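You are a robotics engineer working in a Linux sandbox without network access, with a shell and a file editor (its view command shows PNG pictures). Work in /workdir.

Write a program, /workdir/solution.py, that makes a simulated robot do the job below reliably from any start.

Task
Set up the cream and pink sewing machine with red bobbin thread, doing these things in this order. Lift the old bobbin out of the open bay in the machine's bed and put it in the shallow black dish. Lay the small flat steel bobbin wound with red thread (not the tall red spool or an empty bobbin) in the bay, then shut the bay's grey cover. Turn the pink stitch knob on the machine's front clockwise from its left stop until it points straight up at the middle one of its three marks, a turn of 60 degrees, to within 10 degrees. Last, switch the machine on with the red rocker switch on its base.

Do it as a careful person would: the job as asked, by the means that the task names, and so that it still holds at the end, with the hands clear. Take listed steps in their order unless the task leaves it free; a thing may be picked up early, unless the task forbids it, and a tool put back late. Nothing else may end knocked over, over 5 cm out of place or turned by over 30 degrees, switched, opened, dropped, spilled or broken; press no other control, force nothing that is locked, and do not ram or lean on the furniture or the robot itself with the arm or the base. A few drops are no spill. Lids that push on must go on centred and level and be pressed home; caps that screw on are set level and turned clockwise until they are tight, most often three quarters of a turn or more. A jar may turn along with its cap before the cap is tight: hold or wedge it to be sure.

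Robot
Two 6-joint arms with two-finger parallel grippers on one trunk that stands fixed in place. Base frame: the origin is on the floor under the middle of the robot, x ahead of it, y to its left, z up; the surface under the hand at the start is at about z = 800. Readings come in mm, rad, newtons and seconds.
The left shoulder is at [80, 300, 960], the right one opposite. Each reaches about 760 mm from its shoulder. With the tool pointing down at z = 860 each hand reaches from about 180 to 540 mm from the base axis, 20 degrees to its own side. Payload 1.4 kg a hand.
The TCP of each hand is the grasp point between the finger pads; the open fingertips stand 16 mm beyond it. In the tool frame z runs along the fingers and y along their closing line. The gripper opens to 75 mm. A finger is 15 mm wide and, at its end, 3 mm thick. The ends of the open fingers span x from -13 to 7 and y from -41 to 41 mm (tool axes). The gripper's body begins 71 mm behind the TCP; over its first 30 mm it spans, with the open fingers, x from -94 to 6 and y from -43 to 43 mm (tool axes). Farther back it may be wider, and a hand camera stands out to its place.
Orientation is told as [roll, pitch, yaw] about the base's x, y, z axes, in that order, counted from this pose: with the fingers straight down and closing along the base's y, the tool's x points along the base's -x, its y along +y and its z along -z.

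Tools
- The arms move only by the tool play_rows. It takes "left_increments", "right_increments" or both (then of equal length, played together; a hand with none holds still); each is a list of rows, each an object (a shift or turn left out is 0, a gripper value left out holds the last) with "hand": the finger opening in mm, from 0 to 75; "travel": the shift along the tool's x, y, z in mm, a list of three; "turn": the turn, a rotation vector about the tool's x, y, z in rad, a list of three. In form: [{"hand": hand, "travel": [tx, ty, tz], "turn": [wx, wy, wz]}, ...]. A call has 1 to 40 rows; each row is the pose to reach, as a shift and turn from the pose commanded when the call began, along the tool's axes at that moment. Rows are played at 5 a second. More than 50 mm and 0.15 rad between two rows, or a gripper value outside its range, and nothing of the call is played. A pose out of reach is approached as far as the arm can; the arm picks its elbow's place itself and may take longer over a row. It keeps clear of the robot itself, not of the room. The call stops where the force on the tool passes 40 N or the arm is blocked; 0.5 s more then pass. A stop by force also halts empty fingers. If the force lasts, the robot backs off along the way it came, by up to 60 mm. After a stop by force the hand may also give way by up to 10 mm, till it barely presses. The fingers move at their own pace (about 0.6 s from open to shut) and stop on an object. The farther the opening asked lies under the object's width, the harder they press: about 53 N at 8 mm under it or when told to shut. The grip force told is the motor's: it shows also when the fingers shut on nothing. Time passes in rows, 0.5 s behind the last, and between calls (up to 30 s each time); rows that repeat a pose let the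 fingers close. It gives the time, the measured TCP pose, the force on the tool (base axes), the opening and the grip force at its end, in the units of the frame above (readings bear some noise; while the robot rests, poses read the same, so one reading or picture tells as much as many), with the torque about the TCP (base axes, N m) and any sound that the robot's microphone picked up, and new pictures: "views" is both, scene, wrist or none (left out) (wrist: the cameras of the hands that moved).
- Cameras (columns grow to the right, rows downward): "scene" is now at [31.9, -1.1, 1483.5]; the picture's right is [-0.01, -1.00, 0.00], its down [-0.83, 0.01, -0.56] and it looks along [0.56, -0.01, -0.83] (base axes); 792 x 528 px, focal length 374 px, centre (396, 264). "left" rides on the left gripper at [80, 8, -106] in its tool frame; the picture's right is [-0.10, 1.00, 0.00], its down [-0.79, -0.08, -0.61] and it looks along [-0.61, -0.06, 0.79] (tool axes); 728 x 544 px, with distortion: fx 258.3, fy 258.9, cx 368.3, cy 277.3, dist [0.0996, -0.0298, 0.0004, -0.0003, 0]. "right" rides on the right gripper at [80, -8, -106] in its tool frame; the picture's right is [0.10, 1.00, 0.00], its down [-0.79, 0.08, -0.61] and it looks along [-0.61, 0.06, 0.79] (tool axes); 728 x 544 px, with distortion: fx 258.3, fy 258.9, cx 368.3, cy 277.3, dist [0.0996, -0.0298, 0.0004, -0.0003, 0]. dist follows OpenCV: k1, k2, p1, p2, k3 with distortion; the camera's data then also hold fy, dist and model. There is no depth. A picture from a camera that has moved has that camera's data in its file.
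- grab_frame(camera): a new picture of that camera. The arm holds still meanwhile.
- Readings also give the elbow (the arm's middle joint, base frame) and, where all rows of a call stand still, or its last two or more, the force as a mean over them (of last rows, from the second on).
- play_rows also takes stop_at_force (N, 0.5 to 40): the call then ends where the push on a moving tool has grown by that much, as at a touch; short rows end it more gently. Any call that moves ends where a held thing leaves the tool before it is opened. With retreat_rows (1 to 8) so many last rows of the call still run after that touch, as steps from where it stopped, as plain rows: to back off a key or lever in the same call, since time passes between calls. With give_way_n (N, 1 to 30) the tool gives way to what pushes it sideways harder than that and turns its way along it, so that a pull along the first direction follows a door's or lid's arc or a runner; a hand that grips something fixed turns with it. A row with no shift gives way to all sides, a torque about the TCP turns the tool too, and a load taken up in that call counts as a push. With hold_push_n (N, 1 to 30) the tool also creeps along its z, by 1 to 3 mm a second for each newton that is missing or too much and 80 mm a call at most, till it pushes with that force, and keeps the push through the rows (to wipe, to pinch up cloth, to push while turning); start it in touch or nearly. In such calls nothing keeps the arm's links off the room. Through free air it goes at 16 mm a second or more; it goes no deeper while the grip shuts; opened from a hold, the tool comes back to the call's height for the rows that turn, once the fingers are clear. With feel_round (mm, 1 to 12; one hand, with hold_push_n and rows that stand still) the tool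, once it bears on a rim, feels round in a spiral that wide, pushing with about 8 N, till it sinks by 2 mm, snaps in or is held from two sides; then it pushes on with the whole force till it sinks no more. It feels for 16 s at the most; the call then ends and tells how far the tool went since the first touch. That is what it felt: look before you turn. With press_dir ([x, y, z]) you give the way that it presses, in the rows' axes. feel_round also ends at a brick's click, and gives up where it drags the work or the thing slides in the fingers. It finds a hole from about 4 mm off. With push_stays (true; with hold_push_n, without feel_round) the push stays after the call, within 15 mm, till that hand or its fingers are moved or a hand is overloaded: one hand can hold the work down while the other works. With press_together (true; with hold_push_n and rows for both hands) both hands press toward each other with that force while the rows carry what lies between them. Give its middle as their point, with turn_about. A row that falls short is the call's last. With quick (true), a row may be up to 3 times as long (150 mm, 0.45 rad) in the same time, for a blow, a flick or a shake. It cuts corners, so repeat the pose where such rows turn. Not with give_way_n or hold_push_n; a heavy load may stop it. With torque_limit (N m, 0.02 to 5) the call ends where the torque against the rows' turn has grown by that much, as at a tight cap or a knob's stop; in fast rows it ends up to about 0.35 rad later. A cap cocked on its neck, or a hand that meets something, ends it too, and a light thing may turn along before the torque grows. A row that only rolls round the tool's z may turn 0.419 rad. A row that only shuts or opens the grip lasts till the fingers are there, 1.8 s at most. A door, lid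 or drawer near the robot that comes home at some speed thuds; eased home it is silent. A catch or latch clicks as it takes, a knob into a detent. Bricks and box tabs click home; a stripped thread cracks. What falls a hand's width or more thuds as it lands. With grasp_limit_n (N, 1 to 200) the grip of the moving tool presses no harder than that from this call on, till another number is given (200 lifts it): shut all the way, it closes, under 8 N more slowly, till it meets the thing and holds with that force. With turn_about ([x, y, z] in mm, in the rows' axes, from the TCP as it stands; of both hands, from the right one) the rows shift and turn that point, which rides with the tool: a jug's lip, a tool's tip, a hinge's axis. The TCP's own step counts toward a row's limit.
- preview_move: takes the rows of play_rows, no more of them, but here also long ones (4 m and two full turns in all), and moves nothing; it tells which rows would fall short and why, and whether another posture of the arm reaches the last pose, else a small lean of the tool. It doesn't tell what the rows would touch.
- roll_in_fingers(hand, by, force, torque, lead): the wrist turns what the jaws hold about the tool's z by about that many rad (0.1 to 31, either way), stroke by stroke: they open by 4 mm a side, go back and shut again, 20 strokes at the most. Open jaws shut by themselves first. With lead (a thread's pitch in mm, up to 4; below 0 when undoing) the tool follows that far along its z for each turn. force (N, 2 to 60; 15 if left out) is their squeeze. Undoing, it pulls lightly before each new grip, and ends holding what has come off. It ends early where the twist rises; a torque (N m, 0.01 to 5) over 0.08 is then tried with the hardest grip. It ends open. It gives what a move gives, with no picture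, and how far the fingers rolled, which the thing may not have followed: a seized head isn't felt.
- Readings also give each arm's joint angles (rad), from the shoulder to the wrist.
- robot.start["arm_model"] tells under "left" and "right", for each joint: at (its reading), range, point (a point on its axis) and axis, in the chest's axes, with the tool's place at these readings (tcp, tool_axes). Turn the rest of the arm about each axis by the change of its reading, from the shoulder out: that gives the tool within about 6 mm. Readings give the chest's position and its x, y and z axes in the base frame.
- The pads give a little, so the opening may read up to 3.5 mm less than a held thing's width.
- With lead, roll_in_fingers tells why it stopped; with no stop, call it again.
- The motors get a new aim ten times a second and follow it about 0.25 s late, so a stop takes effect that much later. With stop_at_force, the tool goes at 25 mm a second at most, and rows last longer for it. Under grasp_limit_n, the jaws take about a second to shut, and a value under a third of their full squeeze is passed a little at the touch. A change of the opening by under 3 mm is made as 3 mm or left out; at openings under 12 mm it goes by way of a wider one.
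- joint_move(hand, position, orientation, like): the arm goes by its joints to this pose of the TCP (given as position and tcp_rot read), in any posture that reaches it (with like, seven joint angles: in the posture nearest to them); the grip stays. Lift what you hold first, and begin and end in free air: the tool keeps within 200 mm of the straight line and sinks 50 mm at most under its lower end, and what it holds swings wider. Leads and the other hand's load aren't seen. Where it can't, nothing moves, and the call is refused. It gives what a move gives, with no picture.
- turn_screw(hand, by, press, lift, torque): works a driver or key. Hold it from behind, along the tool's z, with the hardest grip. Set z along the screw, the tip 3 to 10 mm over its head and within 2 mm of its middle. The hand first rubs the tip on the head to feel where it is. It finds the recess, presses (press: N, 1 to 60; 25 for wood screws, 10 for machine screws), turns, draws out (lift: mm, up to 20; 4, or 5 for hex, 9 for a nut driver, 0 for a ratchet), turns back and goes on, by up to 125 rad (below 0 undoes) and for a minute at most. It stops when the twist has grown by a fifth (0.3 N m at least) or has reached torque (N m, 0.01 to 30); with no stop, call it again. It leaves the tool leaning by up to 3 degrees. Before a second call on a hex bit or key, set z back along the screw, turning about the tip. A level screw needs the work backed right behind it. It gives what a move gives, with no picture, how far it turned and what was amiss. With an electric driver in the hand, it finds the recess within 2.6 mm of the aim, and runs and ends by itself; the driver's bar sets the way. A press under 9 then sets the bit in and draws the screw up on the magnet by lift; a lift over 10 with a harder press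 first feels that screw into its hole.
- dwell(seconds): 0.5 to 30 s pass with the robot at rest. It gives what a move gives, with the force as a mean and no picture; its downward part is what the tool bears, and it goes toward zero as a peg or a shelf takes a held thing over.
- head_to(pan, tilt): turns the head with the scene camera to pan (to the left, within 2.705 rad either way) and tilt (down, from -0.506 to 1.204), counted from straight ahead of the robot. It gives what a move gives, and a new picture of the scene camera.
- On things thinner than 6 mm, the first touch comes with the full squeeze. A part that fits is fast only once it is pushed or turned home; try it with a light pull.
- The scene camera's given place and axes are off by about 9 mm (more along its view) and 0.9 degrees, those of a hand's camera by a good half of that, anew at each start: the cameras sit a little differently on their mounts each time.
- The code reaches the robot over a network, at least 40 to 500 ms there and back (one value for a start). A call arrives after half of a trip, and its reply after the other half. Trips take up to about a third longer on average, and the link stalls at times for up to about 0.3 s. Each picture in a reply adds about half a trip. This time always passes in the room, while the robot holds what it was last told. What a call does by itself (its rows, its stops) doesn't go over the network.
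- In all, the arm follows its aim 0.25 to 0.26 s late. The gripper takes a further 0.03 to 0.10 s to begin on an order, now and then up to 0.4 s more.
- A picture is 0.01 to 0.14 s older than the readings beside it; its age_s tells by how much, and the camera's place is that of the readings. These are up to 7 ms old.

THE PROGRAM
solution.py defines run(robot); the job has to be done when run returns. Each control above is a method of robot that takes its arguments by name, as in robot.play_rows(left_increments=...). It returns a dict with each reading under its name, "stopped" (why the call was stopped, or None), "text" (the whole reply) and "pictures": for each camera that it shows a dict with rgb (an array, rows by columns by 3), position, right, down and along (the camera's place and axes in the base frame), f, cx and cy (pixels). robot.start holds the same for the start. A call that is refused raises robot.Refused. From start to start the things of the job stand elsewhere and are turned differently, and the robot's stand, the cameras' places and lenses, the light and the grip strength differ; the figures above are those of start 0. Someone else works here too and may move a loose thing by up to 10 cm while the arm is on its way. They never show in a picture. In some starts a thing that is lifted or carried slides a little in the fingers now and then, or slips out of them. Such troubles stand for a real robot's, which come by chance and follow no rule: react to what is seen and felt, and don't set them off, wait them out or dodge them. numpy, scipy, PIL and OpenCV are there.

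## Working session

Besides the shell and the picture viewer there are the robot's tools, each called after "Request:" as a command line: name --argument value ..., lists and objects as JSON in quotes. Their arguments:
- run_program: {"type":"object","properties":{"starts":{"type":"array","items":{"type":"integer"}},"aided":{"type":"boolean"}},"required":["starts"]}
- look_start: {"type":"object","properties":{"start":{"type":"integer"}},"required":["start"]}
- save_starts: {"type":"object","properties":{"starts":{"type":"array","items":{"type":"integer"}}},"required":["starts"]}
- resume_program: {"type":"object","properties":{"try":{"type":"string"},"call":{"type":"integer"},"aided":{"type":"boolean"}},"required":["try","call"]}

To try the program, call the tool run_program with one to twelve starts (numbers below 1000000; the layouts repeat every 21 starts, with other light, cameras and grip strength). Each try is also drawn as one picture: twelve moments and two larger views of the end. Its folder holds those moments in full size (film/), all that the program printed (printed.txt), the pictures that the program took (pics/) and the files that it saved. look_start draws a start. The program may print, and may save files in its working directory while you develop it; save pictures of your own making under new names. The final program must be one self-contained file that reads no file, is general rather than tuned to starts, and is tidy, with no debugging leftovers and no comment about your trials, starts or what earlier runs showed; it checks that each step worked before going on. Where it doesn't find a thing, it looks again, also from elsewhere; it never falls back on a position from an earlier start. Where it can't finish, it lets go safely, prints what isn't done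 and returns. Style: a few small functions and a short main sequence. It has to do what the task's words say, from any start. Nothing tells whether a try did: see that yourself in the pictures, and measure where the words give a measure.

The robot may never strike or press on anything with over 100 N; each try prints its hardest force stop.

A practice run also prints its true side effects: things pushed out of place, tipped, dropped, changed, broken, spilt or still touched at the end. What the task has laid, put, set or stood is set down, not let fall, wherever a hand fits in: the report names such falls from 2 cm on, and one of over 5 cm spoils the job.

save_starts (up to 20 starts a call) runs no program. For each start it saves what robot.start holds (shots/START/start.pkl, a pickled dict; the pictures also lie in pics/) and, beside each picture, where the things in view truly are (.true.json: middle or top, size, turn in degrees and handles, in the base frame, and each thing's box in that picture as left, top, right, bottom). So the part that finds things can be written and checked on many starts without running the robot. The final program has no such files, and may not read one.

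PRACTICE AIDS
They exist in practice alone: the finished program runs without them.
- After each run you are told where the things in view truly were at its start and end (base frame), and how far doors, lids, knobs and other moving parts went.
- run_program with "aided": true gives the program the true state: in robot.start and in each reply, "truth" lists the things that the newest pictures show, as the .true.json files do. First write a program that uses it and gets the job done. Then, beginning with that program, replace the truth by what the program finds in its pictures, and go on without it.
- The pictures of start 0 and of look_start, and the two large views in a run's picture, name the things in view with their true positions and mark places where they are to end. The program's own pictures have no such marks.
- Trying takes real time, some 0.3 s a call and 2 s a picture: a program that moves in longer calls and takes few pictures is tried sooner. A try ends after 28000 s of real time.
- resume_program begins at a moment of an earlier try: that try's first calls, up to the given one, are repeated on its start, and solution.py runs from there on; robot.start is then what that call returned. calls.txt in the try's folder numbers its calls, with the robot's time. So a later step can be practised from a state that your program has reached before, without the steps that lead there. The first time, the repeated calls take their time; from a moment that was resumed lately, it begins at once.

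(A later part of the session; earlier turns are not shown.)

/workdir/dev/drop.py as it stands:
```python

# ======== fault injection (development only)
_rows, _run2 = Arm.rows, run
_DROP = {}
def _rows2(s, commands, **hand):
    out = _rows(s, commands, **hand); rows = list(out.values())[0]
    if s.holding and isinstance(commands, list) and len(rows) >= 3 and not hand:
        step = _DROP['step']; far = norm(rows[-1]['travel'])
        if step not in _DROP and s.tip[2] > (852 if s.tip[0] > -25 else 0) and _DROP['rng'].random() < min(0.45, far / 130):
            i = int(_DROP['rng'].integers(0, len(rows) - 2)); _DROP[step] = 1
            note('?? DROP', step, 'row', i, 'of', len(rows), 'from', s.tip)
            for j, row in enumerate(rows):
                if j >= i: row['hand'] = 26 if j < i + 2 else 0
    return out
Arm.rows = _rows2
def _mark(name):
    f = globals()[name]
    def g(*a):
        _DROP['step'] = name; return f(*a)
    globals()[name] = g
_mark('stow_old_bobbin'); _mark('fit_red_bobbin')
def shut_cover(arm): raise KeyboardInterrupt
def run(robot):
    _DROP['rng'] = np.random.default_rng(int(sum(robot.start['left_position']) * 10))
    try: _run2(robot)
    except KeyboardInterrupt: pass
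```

```bash
cd /workdir/dev; cat build.sh; wc -l core.py wrap.py drop.py; cat core.py
```

```text
cd /workdir; cat dev/core.py dev/wrap.py > solution.py; python -c "import ast;ast.parse(open('solution.py').read())"; date
  837 core.py
   61 wrap.py
   26 drop.py
  924 total
"""Fit the red bobbin to the sewing machine, set the stitch knob and switch on.

All places are in mm in the machine's frame: the origin lies on the floor under the middle
of the bobbin bay, x points into the machine's front, y to the left, z up. The arms read
their poses too roughly for this job, so before each fine move the hand camera finds the
true pose from the machine's outlines, and the move is steered by that.
"""
from collections import namedtuple
from contextlib import suppress
from itertools import chain

import cv2
import numpy as np
from numpy.linalg import inv, norm
from scipy.ndimage import gaussian_filter1d
from scipy.spatial.transform import Rotation

UP = np.array([0.0, 0.0, 1.0])
BENCH = 800.0
BENCH_X, BENCH_Y = (-290, -33), (-330, 330)  # the part of it in front of the machine
DISH_FLOOR = 804.0
BAY = np.array([0.0, 0.0, 843.0])          # middle of the bay's floor
CLEAR = np.array([-225.0, 50.0, BENCH])    # a free place on the bench
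TIP = np.array([6.5, 0.0, 16.0])           # tool frame: the fingertips' corner next to the camera

# Mixes of red, green and blue that are higher inside an outline than outside it.
PINK, GREEN, CREAM = (1, -1, 0), (-1, 1, 0), (0, -.3, 1.3)
PALE, GREY, LIGHT = (.9, -.2, 0), (-1, .3, 0), (.33, .33, .33)

# The machine's parts as rounded boxes: x, y and z spans, rounding, colour, and how many
# points to follow on the left, right, top and bottom outline.
PARTS = [
    ((35, 40), (87.5, 116.9), (977, 1002.3), 1, GREEN, (4, 4, 4, 4)),           # sew key
    ((38.8, 147), (66, 140.5), (939.4, 1095.2), 21.5, PINK, (10, 0, 4, 5)),     # head
    ((30, 160), (-210.8, -90.5), (865, 1005), 21, PALE, (8, 10, 0, 0)),         # pillar
    ((30, 160), (-210.8, -125), (865, 1101), 21, PALE, (0, 0, 4, 0)),           # its top
    ((41, 105), (-98, 78), (1010, 1091), 28, PALE, (0, 0, 6, 0)),               # arm
    ((45.4, 45.4), (-45, 25.4), (1018.6, 1044.7), 0, GREY, (3, 3, 5, 5)),       # display
    ((-32.8, -25), (-188.6, -172.2), (813.5, 841.8), 1, PINK, (4, 4, 3, 3)),    # rocker
    ((-25.3, 195), (30, 200.8), (801, 855), 9, CREAM, (5, 0, 0, 10)),           # base, left
    ((-25.3, 195), (-210.7, -30), (801, 855), 9, CREAM, (0, 5, 0, 10)),         # base, right
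    ((-24, -24), (-29.7, 29.7), (799.7, 838.5), 0, CREAM, (0, 0, 8, 8)),        # block under the bay
    ((-24, -24), (-29.7, 29.7), (799.7, 838.5), 0, LIGHT, (6, 6, 0, 0)),
]
KNOB, KNOB_RADIUS = np.array([22.0, -150.3, 989.8]), 19.7                       # its disc's face
HINGE = np.array([21.0, 0.0, 862.0])                                            # of the bay's cover
ROCKER = np.array([-33.0, -180.4, 837.0])                                       # its "on" half

# Corners of a shut finger (tool frame): three on its outer edge, three on its far edge.
FINGER = np.array([[5.3, 3.5, 11.5], [6.6, 6.66, -12.4], [7.7, 18.8, -44.3],
                   [6.5, 0.64, 18.5], [-7.7, -0.22, 15.7], [-44.4, 1.54, -26.9]])

FINGER_HULL = np.array([[7, 3, 17], [-9, 0, 17], [7, 27, -50], [7, 28, -68], [-90, 28, -68], [-85, -1, -68], [7, -1, -68]])

Outline = namedtuple("Outline", "points outward along mix")
SC = []
rng = np.random.default_rng(0)


class Trouble(Exception):
    """A try at a step has gone wrong."""


# ---------------------------------------------------------------- geometry

def unit(v):
    return v / norm(v, axis=-1, keepdims=True)


def pose(rotation=np.eye(3), position=(0, 0, 0)):
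    result = np.eye(4)
    result[:3, :3], result[:3, 3] = rotation, position
    return result


def twist(x):
    """The pose of a shift x[:3] and a rotation vector x[3:]."""
    return pose(Rotation.from_rotvec(x[3:]).as_matrix(), x[:3])


def untwist(matrix):
    return np.r_[matrix[:3, 3], Rotation.from_matrix(matrix[:3, :3]).as_rotvec()]


def carry(matrix, points):
    return np.asarray(points, float) @ matrix[:3, :3].T + matrix[:3, 3]


def tool_axes(roll_pitch_yaw):
    return Rotation.from_euler("xyz", roll_pitch_yaw).as_matrix() @ np.diag([-1.0, 1.0, -1.0])


def aim(point, lean, yaw=0.0, roll=0.0, at=TIP):
    """The tool pose with the tool point `at` on `point`; lean 0 is down, 90 ahead (degrees)."""
    axes = tool_axes(np.radians([0, -lean, yaw])) @ Rotation.from_euler("z", roll, degrees=True).as_matrix()
    return pose(axes, np.asarray(point, float) - axes @ at)


def shifted(matrix, x=0.0, y=0.0, z=0.0):
    return pose(position=(x, y, z)) @ matrix


def grid(*axes):
    return np.stack(np.meshgrid(*axes, indexing="ij"), -1).reshape(-1, len(axes))


def camera_pose(picture):
    axes = np.array([picture["right"], picture["down"], picture["along"]]).T
    return pose(Rotation.from_matrix(axes).as_matrix(), picture["position"])


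# ---------------------------------------------------------------- seeing

class View:
    """A picture, its camera's pose, and the pixels that the hand leaves free."""

    def __init__(self, picture, camera):
        self.picture, self.camera = picture, camera
        self.rgb = picture["rgb"].astype(np.float32)
        self.free = np.zeros(self.rgb.shape[:2], np.uint8)
        self.free[4:-4, 4:-4] = 1
        shades = np.log(cv2.GaussianBlur(self.rgb, None, 0.6) + 25)
        self.slopes = [cv2.Sobel(shades, -1, *axis, scale=1 / 8) for axis in ((1, 0), (0, 1))]

    def project(self, points):
        p = self.picture
        c = carry(inv(self.camera), points)
        xy = c[..., :2] / np.maximum(c[..., 2:], 1e-3)
        k1, k2 = p.get("dist", (0, 0))[:2]
        r2 = np.minimum((xy ** 2).sum(-1, keepdims=True), 3.2)
        return xy * (1 + k1 * r2 + k2 * r2 ** 2) * [p["f"], p.get("fy", p["f"])] + [p["cx"], p["cy"]]

    def sample(self, pixels, image=None):
        image = self.rgb if image is None else image
        block = np.resize(np.clip(pixels, -9, 9999).astype(np.float32), (pixels.size // 256 + 1, 128, 2))
        return np.resize(cv2.remap(image, block, None, cv2.INTER_LINEAR), pixels.shape[:-1] + image.shape[2:])

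    def sees(self, points):
        return self.sample(self.project(points), self.free) > 0

    def hide(self, corners):
        """Mark the convex body with these corners as blocking the view."""
        hull = cv2.convexHull(self.project(corners).astype(np.int32))
        cv2.fillConvexPoly(self.free, hull, 0)
        cv2.polylines(self.free, [hull], True, 0, 7)

    def edginess(self, points, along):
        """How clearly the picture has an edge of any colour through these points, running this way."""
        pixels = self.project(points)
        way = unit(self.project(points + along) - pixels + 1e-9)[..., None]
        gx, gy = (self.sample(pixels, slope) for slope in self.slopes)
        across = ((gx * way[..., 1, :] - gy * way[..., 0, :]) ** 2).sum(-1)
        lengthwise = ((gx * way[..., 0, :] + gy * way[..., 1, :]) ** 2).sum(-1)
        return (across - lengthwise) / (across + lengthwise + 0.06 ** 2) * self.sample(pixels, self.free)

    def find_edges(self, outline, reach):
        """For each outline point: the nearest edge's pixel, the way across it, and if there is one."""
        pixels = self.project(outline.points)
        along = unit(self.project(outline.points + outline.along) - pixels + 1e-9)
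        across = along[:, ::-1] * [-1, 1]
        across *= np.sign(((self.project(outline.points + outline.outward) - pixels) * across).sum(1))[:, None]
        steps = np.arange(-reach - 2, reach + 2.1, 0.5)
        lines = pixels[:, None] + steps[:, None] * across[:, None]
        colours = sum(self.sample(lines + side * along[:, None]) for side in (-1.5, 0, 1.5)) / 3
        fall = -2 * gaussian_filter1d((colours * outline.mix[:, None]).sum(2), 1.6, axis=1, order=1)
        fall /= colours.mean((1, 2))[:, None] + 10
        best = (fall * np.exp(-0.35 * (steps / reach) ** 2))[:, 4:-4].argmax(1) + 4
        n = np.arange(len(best))
        for _ in range(2):
            best += np.sign(fall[n, best + 1] - fall[n, best - 1]).astype(int) * (
                np.maximum(fall[n, best + 1], fall[n, best - 1]) > fall[n, best])
        before, peak, after = fall[n, best - 1], fall[n, best], fall[n, best + 1]
        found = (peak >= np.maximum(before, after)) & (peak > 0.015) & self.sees(outline.points)
        shift = steps[best] + found * 0.25 * (before - after) / np.minimum(before - 2 * peak + after, -1e-9)
        return pixels + shift[:, None] * across, across, found


def fit_camera(view, outline_from, before, after, spread, wide=20, tries=1):
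    """Find x so that a camera at before @ twist(x) @ after sees the outline where the picture
    has it; x is expected within `spread`. Returns x and the share of the outline that fits."""
    def misses(x, edges, across, found):
        view.camera = before @ twist(x * spread) @ after
        return ((view.project(outline.points) - edges) * across).sum(1) * found

    best = (np.zeros(6), 0.0)
    for attempt in range(tries):
        x = rng.normal(size=6) * (attempt > 0)
        for reach in [r for r in (20, 14, 10, 7, 5, 4, 3, 2, 2) if r <= wide]:
            view.camera = before @ twist(x * spread) @ after
            outline = outline_from(view.camera[:3, 3])
            edges = view.find_edges(outline, reach)
            miss = misses(x, *edges)
            slope = np.stack([(misses(x + d, *edges) - miss) * 100 for d in np.eye(6) / 100], 1)
            step, scale = np.zeros(6), max(reach / 4, 0.5)
            for slack in (4, 2, 1, 1):
                weight = (scale * (1 + ((miss + slope @ step) / (scale * slack)) ** 2)) ** -2
                step = -np.linalg.solve(slope.T * weight @ slope + np.eye(6), slope.T * weight @ miss + x)
            x = x + step
        share = ((abs(misses(x, *edges)) < 1) & edges[2]).sum() / max(view.sees(outline.points).sum(), 45)
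        best = max(best, (x, share), key=lambda result: result[1])
        if share > 0.8:
            break
    view.camera = before @ twist(best[0] * spread) @ after
    return best[0] * spread, best[1]


def machine_profile():
    """Rows of y, z, outward y and z, front x, back x, rounding and colour mix."""
    rows = []
    for xs, ys, zs, rounding, mix, counts in PARTS:
        for (axis, sign), count in zip([(0, 1), (0, -1), (1, 1), (1, -1)], counts):
            low, high = (zs, ys)[axis]
            for t in np.linspace(low + rounding + 4, high - rounding - 4, count):
                place, outward = [t, t], [0, 0]
                place[axis], outward[axis] = (ys, zs)[axis][sign > 0], sign
                rows.append([*place, *outward, *xs, rounding, *mix])
    for angle in np.radians(np.arange(0, 360, 20)):
        outward = np.array([np.cos(angle), np.sin(angle)])
        rows.append([*(KNOB[1:] + KNOB_RADIUS * outward), *outward, KNOB[0], 30, 1, *PINK])
    return np.array(rows, float)


def machine_outline(eye, profile=machine_profile()):
    """The machine's outline as seen from `eye`."""
    outward = np.c_[np.zeros(len(profile)), profile[:, 2:4]]
    along = np.cross(outward, [1, 0, 0])
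    front, back, rounding = profile[:, 4:7].T
    side_shows = ((eye[1:] - profile[:, :2]) * profile[:, 2:4]).sum(1) > 0
    core = np.c_[np.where(side_shows, back - rounding, front + rounding), profile[:, :2]]
    core -= rounding[:, None] * outward
    grazing = unit(np.cross(along, core - eye))
    grazing *= np.sign((grazing * outward).sum(1))[:, None]
    return Outline(core + rounding[:, None] * grazing, grazing, along, profile[:, 7:])


def finger_outline(gap):
    """The open fingers' outline in the tool frame."""
    rows = []
    for side in (1, -1):
        corners = (FINGER + [0, gap / 2, 0]) * [1, side, 1]
        for a, b, count, outward in [(1, 0, 8, side), (2, 1, 10, side), (4, 5, 10, -side)]:
            edge = corners[b] - corners[a]
            rows += [[corners[a] + t * edge, [0, outward, 0], unit(edge)] for t in np.linspace(.15, .85, count)]
        rows += [[(corners[0] + corners[3]) / 2, [1, 0, 1], [0, 1, 0]]] * 2
    points, outward, along = np.array(rows, float).transpose(1, 0, 2)
    return Outline(points, outward, along, -np.tile(LIGHT, (len(rows), 1)))


def fit_machine(view):
    """Fit the machine in a head camera view, starting from the blobs that may be its pink head.
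    Puts the view in the machine's frame and returns that frame, or None."""
    camera, head = view.camera, np.array([70.0, 103.0, 1040.0])
    places, colours = top_view(view, (300, 950), (-500, 700), head[2])
    red, green, blue = np.moveaxis(colours / (colours.sum(2, keepdims=True) + 10), 2, 0)
    count, labels = cv2.connectedComponents(np.uint8((red - green > 0.15) & (blue - green > 0.02)))
    best = (0.0, camera)
    for blob in sorted((labels == i for i in range(1, count)), key=np.sum)[:-4:-1]:
        for yaw in (0, 0.25, -0.25):
            if best[0] < 0.6:
                guess = twist(np.r_[places[blob].mean(0), 0, 0, yaw])
                _, share = fit_camera(view, machine_outline, pose(position=head), inv(guess) @ camera,
                                      np.array([15, 15, 8, .015, .015, .07]), tries=8)
                best = max(best, (share, view.camera), key=lambda result: result[0])
    share, view.camera = best
    bay = camera @ inv(view.camera) @ pose(position=BAY)
    return twist(np.r_[bay[:2, 3], 0, 0, 0, untwist(bay)[5]]) if share > 0.45 else None


def top_view(view, x_span, y_span, z):
    """The picture laid on a level plane in cells of 3 mm: their places and colours."""
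    xs, ys = np.arange(*x_span, 3.0), np.arange(*y_span, 3.0)
    places = grid(xs, ys, [z]).reshape(len(xs), len(ys), 3)
    return places, view.sample(view.project(places))


def black_patches(view):
    """Places on the bench, how deep each lies in a black patch, and which of them are not black."""
    places, colours = top_view(view, BENCH_X, BENCH_Y, BENCH + 7)
    seen, light = view.sees(places), colours.max(2)
    black = seen & (light < 0.5 * np.median(light[seen])) if seen.any() else seen
    patches = cv2.morphologyEx(np.pad(np.uint8(black), 9), cv2.MORPH_CLOSE, np.ones((13, 13), np.uint8))
    return places, 3 * cv2.distanceTransform(patches, cv2.DIST_L2, 5)[9:-9, 9:-9], seen & ~black


def find_dish(view):
    """The middle of the widest black patch on the bench, or None."""
    places, depth, _ = black_patches(view)
    return np.r_[places[depth > depth.max() - 6].mean(0)[:2], DISH_FLOOR] if depth.max() > 30 else None


def find_in_dish(view):
    """The place of a bright thing in the dish, or None."""
    places, depth, bright = black_patches(view)
    inside = bright & (depth > 12)
    SC.append(inside.sum())
    return places[inside].mean(0) if depth.max() > 30 and inside.sum() > 12 else None


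def on_bobbins(view, middles, marks, axis=UP):
    """Points on bobbins, given by angle from the near side, radius and distance along the axis
< truncated lines 307-444 >
...read @ self.error

    @property
    def tip(self):
        return carry(self.pose, TIP)

    def command_for(self, target):
        return self.home @ target @ inv(self.error)

    def rows(self, commands, **hand):
        shifts = [untwist(inv(self.command) @ command) for command in commands]
        return {self.side + "_increments": [{"travel": x[:3].tolist(), "turn": x[3:].tolist(), **hand} for x in shifts]}

    def reaches(self, targets):
        return "short" not in self.robot.preview_move(**self.rows(map(self.command_for, targets)))["text"]

    def play(self, commands, hand=None, **options):
        reply = self.robot.play_rows(**self.rows(commands, **({} if hand is None else {"hand": hand})), **options)
        self.take(reply)
        self.command = self.read if reply["stopped"] or "out of reach" in reply["text"] else commands[-1]
        if self.holding and self.gap < 6:
            self.holding = False
            raise Trouble("the bobbin slipped out of the fingers")
        return reply

    def glide(self, command, **options):
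        """Go straight to a commanded pose, easing in and out."""
        x = untwist(inv(self.command) @ command)
        count = int(min(37, np.ceil(max(norm(x[:3]) / 19, norm(x[3:]) / 0.085, 0.1))))
        t = np.minimum(np.arange(1, count + 3) / count, 1)
        t -= 0.3 * np.sin(2 * np.pi * t) / (2 * np.pi)
        return self.play([self.command @ twist(x * share) for share in t], **options)

    def go(self, target, **options):
        """Move to a tool pose; the joints' friction leaves the tool up to a centimetre off it."""
        return self.glide(self.command_for(target), **options)

    def nudge(self, target):
        """Move to a pose, aiming past it by as much as the tool now lags, to make up for that friction."""
        lag = untwist(inv(self.read) @ self.command)
        return self.glide(self.command_for(target) @ twist(lag * 25 / max(norm(lag[:3]), 25)))

    def settle(self, target, within=(1.2, 1.2, 1.5)):
        for _ in range(8):
            if np.all(abs(carry(target, TIP) - self.tip) < within):
                break
            self.nudge(target)

    def creep(self, target, step=6.0):
        """Go to a pose in short steps, each of which makes up for the last one's miss."""
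        way = carry(target, TIP) - self.tip
        way *= abs(way) > 0.4 * norm(way)
        for left in np.linspace(1, 0, int(norm(way) / step) + 2)[1:]:
            self.nudge(shifted(target, *-left * way))

    def grip(self, gap, force=200):
        self.play([self.command] * 2, hand=gap, grasp_limit_n=force)

    def picture(self):
        return self.play([self.command], views="wrist")["pictures"][self.side]

    def calibrate(self):
        """Find how the camera sits on the hand, from the open fingers in its picture."""
        view, outline = View(self.picture(), self.mount), finger_outline(self.gap)
        _, share = fit_camera(view, lambda eye: outline, self.mount, np.eye(4),
                              np.array([3, 3, 5.5, .005, .005, .005]), tries=6)
        if share > 0.7:
            self.mount = view.camera
        return share > 0.7

    def look(self, strict=True):
        """Take a picture and correct the tool's pose by the machine's outline in it."""
        view = View(self.picture(), self.mount)
        for side in (1, -1):
            view.hide((FINGER_HULL + [0, self.gap / 2, 0]) * [1, side, 1])
        view.hide(grid([9, -90], [-44, 44], [-57, -110]))
        near, far = np.array([4, 4, 4, .015, .015, .015]), np.array([14, 14, 14, .05, .05, .05])
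        for spread, wide, tries in [(near, 10, 10), (far, 20, 80)][not self.located:]:
            x, share = fit_camera(view, machine_outline, self.pose, self.mount, spread, wide, tries)
            if share > 0.62:
                self.error, self.located = self.error @ twist(x), True
                return view
        if strict:
            raise Trouble("the hand camera could not make out the machine")
        view.camera = self.pose @ self.mount
        return view

    def back_off(self):
        """Rise clear of the bay and the things on the bench, then draw back from the machine."""
        if self.tip[2] < 875:
            self.creep(shifted(self.pose, z=878 - self.tip[2]), 6 if self.tip[0] > -25 else 40)
        if self.tip[0] > -60:
            self.nudge(shifted(self.pose, x=-70 - self.tip[0]))


# ---------------------------------------------------------------- the job

def get_ready(robot, left, right):
    """Lift the hands out of the head camera's way; find the machine, and return the dish."""
    for arm, y in [(right, -430), (left, 330)]:
        for lean, z in [(42, 930), (60, 980), (25, 960)]:
            arm.go(aim([340, y, z], lean), hand=75)
            if arm.calibrate():
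                break
    for pan, tilt in [(0.05, 0.9), (0.35, 0.8), (-0.3, 0.8), (0.05, 0.6)]:
        picture = robot.head_to(pan=pan, tilt=tilt)["pictures"]["scene"]
        view = View(picture, camera_pose(picture))
        home = fit_machine(view)
        if home is not None:
            for arm in (left, right):
                arm.home = home
                view.hide(carry(arm.pose, grid([-100, 110], [-60, 60], [-200, 20])))
            return find_dish(view)
    raise Trouble("the sewing machine was not found")


def in_bay(spot):
    return spot[2] > 830


def pose_over(arm, spot):
    """A pose with the fingertips on this spot, leaning so that the arm has room to spare."""
    attitudes = [(lean, 0) for lean in range(38, 57, 3)] if in_bay(spot) else (
        [(38, 0), (38, -20), (42, -40)] + [(lean, 0) for lean in range(33, 0, -5)])
    for spare in (1, 0.3):
        for lean, yaw in attitudes:
            target = aim(spot, lean, yaw)
            if arm.reaches([shifted(target, z=50), shifted(target, 25 * spare, -10 * spare, 35),
                            shifted(target, -15 * spare)]):
                return target
    raise Trouble("the arm does not reach the place")


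def look_in_bay(arm):
    over_bay = pose_over(arm, BAY)
    if not arm.located or arm.tip[0] < -100:
        arm.go(shifted(over_bay, x=-100, z=100), hand=34)
        arm.look()
    arm.go(shifted(over_bay, x=-30, z=100), hand=34)
    return find_in_bay(arm.look())


def search(arm, find):
    """Look for a thing on the bench from one place after another, yielding each sighting."""
    for x, y, lean, yaw in [(-190, 0, 40, 0), (-240, 70, 25, -45), (-240, -100, 25, -45),
                            (-150, -170, 40, -20), (-240, 240, 25, -45), (-150, 150, 40, 0)]:
        arm.go(aim([x, y, 900], lean, yaw))
        if (spot := find(arm.look(strict=False))) is not None:
            yield spot


def hover(arm, find, first=None):
    """Come down over a loose thing, finding it anew from each height in case it is moved.
    Returns the pose that has the fingertips on it, or None."""
    for spot in chain([first], search(arm, find)):
        for _ in range(3):
            if spot is None:
                break
            target = pose_over(arm, spot)
            for move, rise in [(arm.go, 45 if arm.holding else 65), (arm.nudge, 32)]:
                move(shifted(target, z=rise))
                before, spot = spot, find(arm.look(strict=False))
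                if spot is None or norm(spot - before) > 20:
                    break
                target = shifted(target, *spot - carry(target, TIP))
            else:
                return target
            arm.go(shifted(target, x=-10, z=85))
            spot = find(arm.look(strict=False))
    return None


def enter_bay(arm, spot):
    target = pose_over(arm, np.clip(spot, BAY - [4, 4, 0], BAY + [6, 4, 0]) + [1, 0, 1.5])
    arm.go(shifted(target, x=-45, z=48))
    arm.look()
    arm.nudge(shifted(target, z=36))
    for _ in range(2):
        arm.look()
        arm.settle(shifted(target, z=30), within=(1.5, 1.2, 7))
    arm.creep(target)
    arm.settle(target, within=(4, 4, 2.5))


def pinch_bobbin(arm):
    arm.grip(0, force=20)
    if not 8 < arm.gap < 25:
        arm.grip(33)
        raise Trouble("the fingers missed the bobbin")
    arm.holding = True


def pick_from_bay(arm, foot):
    enter_bay(arm, foot)
    pinch_bobbin(arm)
    arm.back_off()


def pick_from_bench(arm, target):
    target = shifted(target, x=min(0, -42 - carry(target, TIP)[0]), z=2.5)
    arm.settle(shifted(target, z=27), within=(2, 2, 8))
    arm.creep(target)
    arm.settle(target, within=(4, 6, 2))
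    pinch_bobbin(arm)
    arm.go(shifted(arm.pose, x=-8, z=50))


def fetch(arm, red):
    """Pick up a bobbin that does not lie flat in the bay. Returns whether it lay flat on the bench."""
    arm.grip(45)
    for on_rim in (False, True):
        if (target := hover(arm, lambda view: find_on_bench(view, red, on_rim))) is not None:
            pick_from_bench(arm, target)
            return not on_rim
    look_in_bay(arm)
    pick_from_bay(arm, BAY)                    # all that is left is that it stands askew in there
    return False


def let_go(arm):
    arm.holding = False
    arm.grip(33)
    arm.back_off()


def set_down(arm, target):
    arm.creep(shifted(target, z=2), step=8)
    arm.settle(shifted(target, z=2), within=(15, 15, 3))
    let_go(arm)


def lay_flat(arm):
    """Let go of a bobbin that was picked up on its rim, tilted so far that it settles on its face."""
    lean = np.degrees(np.arccos(-arm.pose[2, 2]))
    target = aim(CLEAR, lean - 50) if arm.gap > 15 else aim(CLEAR, 45, -90, -90)
    arm.go(aim(CLEAR + 50 * UP, 25))
    arm.look(strict=False)
    arm.go(shifted(target, z=40))
    arm.creep(shifted(target, z=4), step=8)
    arm.holding = False
    arm.grip(40)
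    arm.go(arm.pose @ pose(position=(0, 0, -60)))


def stow_old_bobbin(arm, dish):
    if not arm.holding:
        if (foot := look_in_bay(arm)) is not None:
            pick_from_bay(arm, foot)
        elif next(search(arm, find_in_dish), None) is not None:
            return
        else:
            fetch(arm, red=False)
    if (target := hover(arm, find_dish, dish)) is None:
        raise Trouble("the dish was not found")
    set_down(arm, target)
    if find_in_dish(arm.look(strict=False)) is None:
        raise Trouble("the old bobbin is not in the dish")


def fit_red_bobbin(arm):
    if not arm.holding:
        if look_in_bay(arm) is not None:
            return
        if not fetch(arm, red=True):
            lay_flat(arm)
            raise Trouble("the red bobbin had to be laid flat first")
    arm.go(shifted(pose_over(arm, BAY), x=-70, z=25))
    enter_bay(arm, BAY + [1.5, 0, 0])
    let_go(arm)
    if look_in_bay(arm) is None:
        raise Trouble("the red bobbin does not lie in the bay")


def look_at_cover(arm):
    arm.go(aim([-50, 0, 945], 48), hand=50)
    return cover_angle(arm.look())


def pull_cover(arm, angle):
    """Take the upright cover by the sides of its tab and swing it more than half shut."""
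    def on_tab(angle):
        return aim(HINGE + [54, 0, 1.5] @ cover_axes(angle), 65, at=(2, 0, 9.5))

    arm.go(shifted(on_tab(angle), x=-35), hand=34)
    for _ in range(2):
        arm.look()
        arm.settle(shifted(on_tab(angle), x=-22), within=(3, 2, 2.5))
    arm.grip(68)
    arm.creep(on_tab(angle))
    arm.settle(on_tab(angle), within=(2, 3, 1.5))
    arm.grip(0, force=10)
    if arm.gap > 30:
        for part in range(angle - 8, 25, -8):
            arm.nudge(on_tab(part))
        arm.glide(arm.read)
    arm.grip(68)
    arm.nudge(shifted(arm.pose, x=-35, z=10))
    arm.go(shifted(arm.pose, z=45))


def press_cover(arm):
    """Press the half-shut cover home with the fingertips."""
    target = aim([-8, 0, 862], 55)
    arm.go(shifted(target, z=62), hand=0)
    arm.creep(target, step=7)
    arm.settle(target, within=(9, 9, 3))
    arm.nudge(shifted(target, z=-6))
    arm.go(shifted(target, z=45))


def shut_cover(arm):
    angle = look_at_cover(arm)
    if angle > 50:
        pull_cover(arm, angle)
    press_cover(arm)
    if look_at_cover(arm) > 2:
        raise Trouble("the cover is not shut")


def turn_knob(arm):
    def on_knob(x, roll):
        return aim([x, *KNOB[1:]], 90, roll=roll, at=(0, 0, 16))

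    def look_at_knob():
        arm.go(on_knob(-35, 0), hand=56)
        return knob_angle(arm.look())

    arm.go(aim([-130, -200, 980], 60), hand=30)
    arm.look()
    angle = look_at_knob()
    arm.go(on_knob(-12, angle), hand=30)
    for _ in range(2):
        arm.look()
        arm.settle(on_knob(-2, angle), within=(3, 1.2, 1.5))
    arm.creep(on_knob(14, angle))
    arm.grip(0, force=15)
    if arm.gap > 4:
        arm.glide(arm.command @ twist([0, 0, -2, 0, 0, np.radians(-angle)]))
    arm.grip(56)
    arm.creep(shifted(arm.pose, x=-18))
    if abs(look_at_knob()) > 6:
        raise Trouble("the knob does not point straight up")


def switch_on(arm):
    target = aim(ROCKER, 45, at=(-7.7, 0, 15.7))
    arm.go(shifted(target, x=-60, z=60), hand=0)
    arm.look()
    arm.go(shifted(target, x=-25))
    for _ in range(2):
        arm.look()
        arm.settle(shifted(target, x=-14), within=(3, 1.5, 2))
    arm.creep(shifted(target, x=-4))
    for _ in range(8):                         # aimed upward too, as the wrist gives way downward
        if "click" in arm.nudge(shifted(target, x=2, z=3))["text"]:
            break
    arm.go(shifted(target, x=-30, z=8))
    arm.go(shifted(target, x=-90, y=-95, z=70))
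    if not display_lit(arm.look()):
        raise Trouble("the machine's display stays dark")


def park(arm):
    """Take the hand clear of the machine; a bobbin still in it goes on the bench first."""
    if arm.located:
        arm.back_off()
        if arm.holding:
            arm.go(aim(CLEAR + 50 * UP, 25))
            set_down(arm, aim(CLEAR, 25))
        arm.go(aim([-200, 250 if arm.side == "left" else -330, 950], 45))


def persist(step, arm, *args):
    """Do a step, starting it afresh after trouble."""
    for tries_left in range(7, -1, -1):
        try:
            return step(arm, *args)
        except Trouble as trouble:
            if not tries_left:
                raise
            print("Trying again:", trouble)
            with suppress(Trouble):
                arm.back_off()


def run(robot):
    left, right = Arm(robot, "left"), Arm(robot, "right")
    to_do = ["put the old bobbin in the dish", "lay the red bobbin in the bay", "shut the cover",
             "clear the left hand", "turn the stitch knob", "switch on", "clear the right hand"]
    try:
        dish = get_ready(robot, left, right)
        for step in [(stow_old_bobbin, left, dish), (fit_red_bobbin, left), (shut_cover, left), (park, left),
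                     (turn_knob, right), (switch_on, right), (park, right)]:
            persist(*step)
            to_do.pop(0)
    except (Trouble, robot.Refused) as trouble:
        print(f"Stopped because {trouble}. Not done: {', '.join(to_do)}.")
        for arm in (left, right):
            with suppress(Trouble, robot.Refused):
                park(arm)
```

```bash
cd /workdir/dev; cat wrap.py; echo -------; cat drop.py; echo ------; cat sm.py; ls /workdir /workdir/runs | tail -60
```

```text
# ======== development wrapper
import pickle as _pk
np.set_printoptions(precision=1, suppress=True, linewidth=170)
_LOG = []; _TXT = open('trace.txt', 'w'); _N = [0]
def note(*a): print(' '.join(' '.join(str(x) for x in a).split()).replace('[ ', '['), file=_TXT, flush=True)
def _keep(name, r, **k):
    r = dict(r); r['call'] = name; r['n'] = _N[0]; r.update(k)
    if r.get('pictures'):
        r['pictures'] = {c: {a: (cv2.imencode('.png', b)[1] if a == 'rgb' else b) for a, b in p.items()} for c, p in r['pictures'].items()}
    _LOG.append(r)
class _Proxy:
    def __init__(s, robot): s._r = robot; s.start = robot.start; s.Refused = robot.Refused; _keep('start', robot.start)
    def __getattr__(s, name):
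        def call(**k):
            r = getattr(s._r, name)(**k); _N[0] += 1; _keep(name, r, args=k); return r
        return call
def _truth(r):
    out = []
    for t in r.get('truth') or []:
        if t['name'] in ('fitted bobbin', 'red bobbin'): out.append(f"{t['name'][:3]}{[int(v) for v in t['centre']]}t{t['tilt']}")
        if t['name'] in ('bobbin cover', 'stitch dial'): out.append(f"{t['name'].split()[-1]}={t['now']}")
    return ' '.join(out)
_play, _look, _fit = Arm.play, Arm.look, fit_camera
_SHARE = [0]
def fit_camera(*a, **k):
    r = _fit(*a, **k); _SHARE[0] = r[1]; return r
def _play2(s, commands, *a, **k):
    try: return _play(s, commands, *a, **k)
    finally:
        r = _LOG[-1]
        extra = [l for l in r['text'].split('\n') if not l.startswith(('t:', 'left_', 'right_', 'chest', 'head', 'left joints', 'right joints', 'truth')) and 'out of reach' not in l]
        if 'views' not in k or extra: note(_N[0], s.side[0], r['t'], 'tip', s.tip, 'lag', np.round(commands[-1][:3, 3] - s.read[:3, 3]).astype(int), 'F', np.round(r[s.side + '_wrist_force']).astype(int), 'g', s.gap, r['stopped'] or '', 'SHORT' if 'out of reach' in r['text'] else '', *extra)
        r.update(pose=s.pose)
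def _look2(s, *a, **k):
    before = s.tip
    try: return _look(s, *a, **k)
    finally:
        _LOG[-1].update(pose=s.pose, mount=s.mount, home=s.home, side=s.side, ok=_SHARE[0] > .62, share=_SHARE[0])
        note(_N[0], s.side[0], 'LOOK %.2f' % _SHARE[0], 'tip', s.tip, 'moved', s.tip - before, _truth(_LOG[-1]))
Arm.play, Arm.look = _play2, _look2
def _spy(name, enter=False):
    f = globals()[name]
    def g(*a, **k):
        if enter: note('==', name)
        try: r = f(*a, **k)
        except Trouble as e:
            if enter: note('!! TROUBLE', name, e)
            raise
        if name == 'pose_over': note('  >', name, carry(r, TIP), 'att', Rotation.from_matrix(r[:3, :3] @ np.diag([-1., 1, -1])).as_euler('xyz', degrees=True)[1:])
        elif name == 'fit_machine': note('  >', name, None if r is None else untwist(r), '%.2f' % _SHARE[0])
        elif not enter: note('  >', name, r, '%.2f' % SC.pop() if SC else '')
        return r
    globals()[name] = g
for _n in 'fit_machine find_dish find_in_dish find_on_bench find_in_bay cover_angle knob_angle display_lit pose_over'.split(): _spy(_n)
for _n in 'stow_old_bobbin fit_red_bobbin lay_flat shut_cover turn_knob switch_on'.split(): _spy(_n, True)
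_run = run
def run(robot):
    try: _run(_Proxy(robot))
    finally: _pk.dump(_LOG, open('log.pkl', 'wb'))
-------

# ======== fault injection (development only)
_rows, _run2 = Arm.rows, run
_DROP = {}
def _rows2(s, commands, **hand):
    out = _rows(s, commands, **hand); rows = list(out.values())[0]
    if s.holding and isinstance(commands, list) and len(rows) >= 3 and not hand:
        step = _DROP['step']; far = norm(rows[-1]['travel'])
        if step not in _DROP and s.tip[2] > (852 if s.tip[0] > -25 else 0) and _DROP['rng'].random() < min(0.45, far / 130):
            i = int(_DROP['rng'].integers(0, len(rows) - 2)); _DROP[step] = 1
            note('?? DROP', step, 'row', i, 'of', len(rows), 'from', s.tip)
            for j, row in enumerate(rows):
                if j >= i: row['hand'] = 26 if j < i + 2 else 0
    return out
Arm.rows = _rows2
def _mark(name):
    f = globals()[name]
    def g(*a):
        _DROP['step'] = name; return f(*a)
    globals()[name] = g
_mark('stow_old_bobbin'); _mark('fit_red_bobbin')
def shut_cover(arm): raise KeyboardInterrupt
def run(robot):
    _DROP['rng'] = np.random.default_rng(int(sum(robot.start['left_position']) * 10))
    try: _run2(robot)
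    except KeyboardInterrupt: pass
------
import sys,glob,pickle,numpy as np,os,re
for d in sorted(glob.glob('/workdir/runs/'+sys.argv[1]+'*')):
    L=pickle.load(open(d+'/log.pkl','rb'));red=bay=None
    for r in L:
        for t in r.get('truth') or []:
            if t['name']=='red bobbin': red=t
            if t['name']=='bobbin bay': bay=t
    F=max((np.linalg.norm(r[s+'_wrist_force']),r['n']) for r in L for s in('left','right') if s+'_wrist_force' in r)
    T=open(d+'/trace.txt').read()
    sh=[float(x) for x in re.findall(r'LOOK (\d\.\d+)',T)]
    print(os.path.basename(d),'red',None if red is None else np.array(red['centre'])-(bay.get('top') or bay.get('centre')),red and red['tilt'],'Fmax %.0f@%d'%F,'minshare',sorted(sh)[:2],'short',T.count('SHORT'),[l[11:] for l in T.split('\n') if l.startswith('!!')])
/workdir:
dev
pics
runs
shots
solution.py
start0

/workdir/runs:
003_start3
004_start0
004_start2
004_start8
005_start0
006_start0
007_start0
008_start0
009_start0
009_start17
009_start8
010_start17
010_start2
010_start8
011_start15
011_start17
011_start4
011_start8
012_start22
012_start24
012_start26
012_start27
012_start28
012_start30
013_start32
013_start34
013_start35
013_start38
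013_start40
013_start41
013_start42
013_start50
014_start40
015_start43
015_start44
015_start45
015_start46
015_start47
015_start48
016_start51
016_start52
016_start55
016_start63
```

```bash
cd /workdir/dev; sed -n 300,450p core.py
```

```text
    """Points on bobbins, given by angle from the near side, radius and distance along the axis
    toward the camera; and the way round the bobbin at each."""
    angle, radius, height = marks.T[:, :, None]
    to_eye = view.camera[:3, 3] - middles[:, None]
    axis = axis * np.sign(to_eye @ axis + 1e-9)[..., None]
    side = unit(np.cross(axis, to_eye))
    outward = np.cross(side, axis) * np.cos(np.radians(angle)) + side * np.sin(np.radians(angle))
    return middles[:, None] + outward * radius + axis * height, np.cross(axis, outward)


def all_of(*parts):
    """A score that is high only where each part of an outline shows."""
    means = np.array([part.mean(-1) for part in parts])
    return (means.mean(0) + means.min(0)) / 2


def thread_pixels(view, red):
    """A mask of the pixels that may show red thread, or else grey thread."""
    light = view.rgb.sum(2)
    reddish = view.rgb @ [1, -2, 1] > 0.13 * light + 2
    if red:
        return np.float32(reddish)
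    warmth = np.float32(view.rgb @ [1, 0, -1] / (light + 10))
    bench = grid(np.arange(*BENCH_X, 5), np.arange(*BENCH_Y, 5), [BENCH])
    wood = np.percentile(view.sample(view.project(bench), np.dstack([warmth, light]))[view.sees(bench)], 70, axis=0)
    black = cv2.erode(np.uint8(light < 0.35 * wood[1]), np.ones((5, 5)))
    return np.float32((warmth < 0.75 * wood[0]) & (cv2.dilate(black | reddish, np.ones((23, 23))) == 0))


def bobbin_likeness(view, middles, axis, thread, red):
    """How well a bobbin in each of these places explains the picture. On its rim, its face
    mirrors the bench and hardly shows. Red above it speaks for the tall spool."""
    far, near, bottom = (view.edginess(*on_bobbins(view, middles, grid(angles, [radius], [height]), axis))
                         for angles, radius, height in [(np.linspace(68, 292, 12), 10.5, 5.5),
                                                        (range(-50, 51, 20), 10, 4.5), (range(-70, 71, 20), 8.5, -4.7)])
    if axis[2]:
        edges = all_of(*np.split(far, 3, 1), near, bottom)
    else:
        edges = 0.7 * all_of(*np.split(near, 2, 1), *np.split(bottom, 2, 1)) + 0.3 * far.mean(1)
    band, _ = on_bobbins(view, middles, grid([-30, 0, 30], [8.5], [-3.7, -2.2, -0.7, 1.3]), axis)
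    wound = view.sample(view.project(band), thread).reshape(len(middles), 3, -1).mean(1).max(1)
    above = view.sample(view.project(middles + 24 * UP), thread) * red
    return edges - np.maximum(1 - wound, above) ** 2


def find_on_bench(view, red, on_rim):
    """The foot of the red or the grey bobbin, lying flat or standing on its rim, or None."""
    axes = [np.array([np.cos(a), np.sin(a), 0]) for a in np.radians(range(0, 180, 15))] if on_rim else [UP]
    height = 10.5 if on_rim else 5.0
    middles = grid(np.arange(*BENCH_X, 1.5), np.arange(*BENCH_Y, 1.5), [BENCH + height + 0.7])
    thread = thread_pixels(view, red)
    near_thread = view.sample(view.project(middles), cv2.dilate(thread, np.ones((15, 15)))) > 0
    middles = middles[near_thread & view.sees(middles) & (unit(view.camera[:3, 3] - middles)[:, 2] > 0.3)]
    if not len(middles):
        return None
    scores = np.array([bobbin_likeness(view, middles, axis, thread, red) for axis in axes])
    best = (0.35, None)
    for _ in range(4):
        i, j = np.unravel_index(scores.argmax(), scores.shape)
        scores[:, norm(middles - middles[j], axis=1) < 6] = -1
        ray = unit(middles[j] - view.camera[:3, 3])
        across = unit(np.cross(ray, UP))
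        shifts = grid(np.arange(-14, 15), *[np.arange(-2, 2.1, 0.4)] * 2) @ [ray, across, np.cross(across, ray)]
        likeness = bobbin_likeness(view, middles[j] + shifts, axes[i], thread, red) - 0.002 * shifts[:, 2] ** 2
        if likeness.max() > best[0]:
            best = (likeness.max(), middles[j] + np.average(shifts, 0, np.exp(40 * likeness)) - height * UP)
    SC.append(best[0])
    return best[1]


def find_in_bay(view):
    """The foot of the bobbin that lies flat in the bay, or None. Its steel top mirrors the
    room and so is greener than the grey bay."""
    feet = BAY + grid(np.arange(-11, 11.1, 0.5), np.arange(-16, 16.1, 0.5), [0])
    inside, rim, outside = (on_bobbins(view, feet, grid(np.arange(-34, 315, 22.5), [radius], [10.8]))
                            for radius in (7.5, 10.4, 13))
    green = cv2.GaussianBlur(np.float32(view.rgb @ [-1, 2, -1] / (view.rgb.sum(2) + 10)), None, 1)
    contrast = view.sample(view.project(inside[0]), green) - view.sample(view.project(outside[0]), green)
    likeness = 0.6 * all_of(*np.split(np.clip(contrast / 0.06, -1, 1), 4, 1)) + 0.4 * view.edginess(*rim).mean(1)
    SC.append(likeness.max())
    return feet[likeness.argmax()] if likeness.max() > 0.36 else None


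def cover_axes(angle):
    """From the hinge to the tab, along the hinge, and out of the cover's top."""
    return Rotation.from_euler("y", angle, degrees=True).apply(np.diag([-1.0, 1.0, 1.0]))


def cover_angle(view):
    """How far the bay's cover stands open, in degrees, by the outlines of its tab and its plate."""
    edges = [(grid([60], range(-16, 17, 4), [0, 3.5]), 1), (grid([49, 53, 57], [-19.3, 19.3], [2]), 0),
             (grid([46], [-28, -25, -22, 22, 25, 28], [-1]), 1), (grid(range(15, 44, 4), [-30, 30], [-1]), 0)]

    def likeness(angle):
        axes, hinges = cover_axes(angle), HINGE + grid([0], [-1, 0, 1], [0])[:, None]
        return all_of(*(view.edginess(hinges + points @ axes, axes[way]) for points, way in edges)).max()
    SC.append(max(map(likeness, range(-3, 106))))
    return np.clip(max(range(-3, 106), key=likeness), 0, 100)


def knob_angle(view):
    """Where the white line on the knob's ridge points, in degrees clockwise from straight up."""
    def contrast(angle):
        axes = Rotation.from_euler("x", angle, degrees=True).as_matrix()
        points = KNOB + grid([-12], [-2.4, 0, 2.4], range(7, 17)) @ axes.T
        left, middle, right = view.sample(view.project(points))[:, 1].reshape(3, -1)
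        return (middle - np.maximum(left, right)).mean()
    return max(range(-70, 71), key=contrast)


def display_lit(view):
    """Whether the display shows its dark digit."""
    points = grid([45.4], range(-22, 3), range(1023, 1041))
    light = view.sample(view.project(points)).sum(1)
    SC.append(view.sees(points).mean())
    return view.sees(points).mean() > 0.8 and np.percentile(light, 10) < 0.65 * np.percentile(light, 80)


# ---------------------------------------------------------------- moving

class Arm:
    """One arm, moved by true tool poses in the machine's frame."""

    def __init__(self, robot, side):
        self.robot, self.side = robot, side
        self.home = np.eye(4)                  # the machine's frame in the base frame
        self.error = np.eye(4)                 # the true tool pose in the frame of the read one
        self.located = self.holding = False
        self.take(robot.start)
        self.command = self.read
        self.mount = inv(self.read) @ camera_pose(robot.start["pictures"][side])

    def take(self, reply):
        self.read = pose(tool_axes(reply[self.side + "_tcp_rot"]), reply[self.side + "_position"])
        self.gap = reply[self.side + "_finger_gap"]

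    @property
    def pose(self):
        return inv(self.home) @ self.read @ self.error

    @property
    def tip(self):
        return carry(self.pose, TIP)

    def command_for(self, target):
        return self.home @ target @ inv(self.error)

    def rows(self, commands, **hand):
        shifts = [untwist(inv(self.command) @ command) for command in commands]
        return {self.side + "_increments": [{"travel": x[:3].tolist(), "turn": x[3:].tolist(), **hand} for x in shifts]}
```

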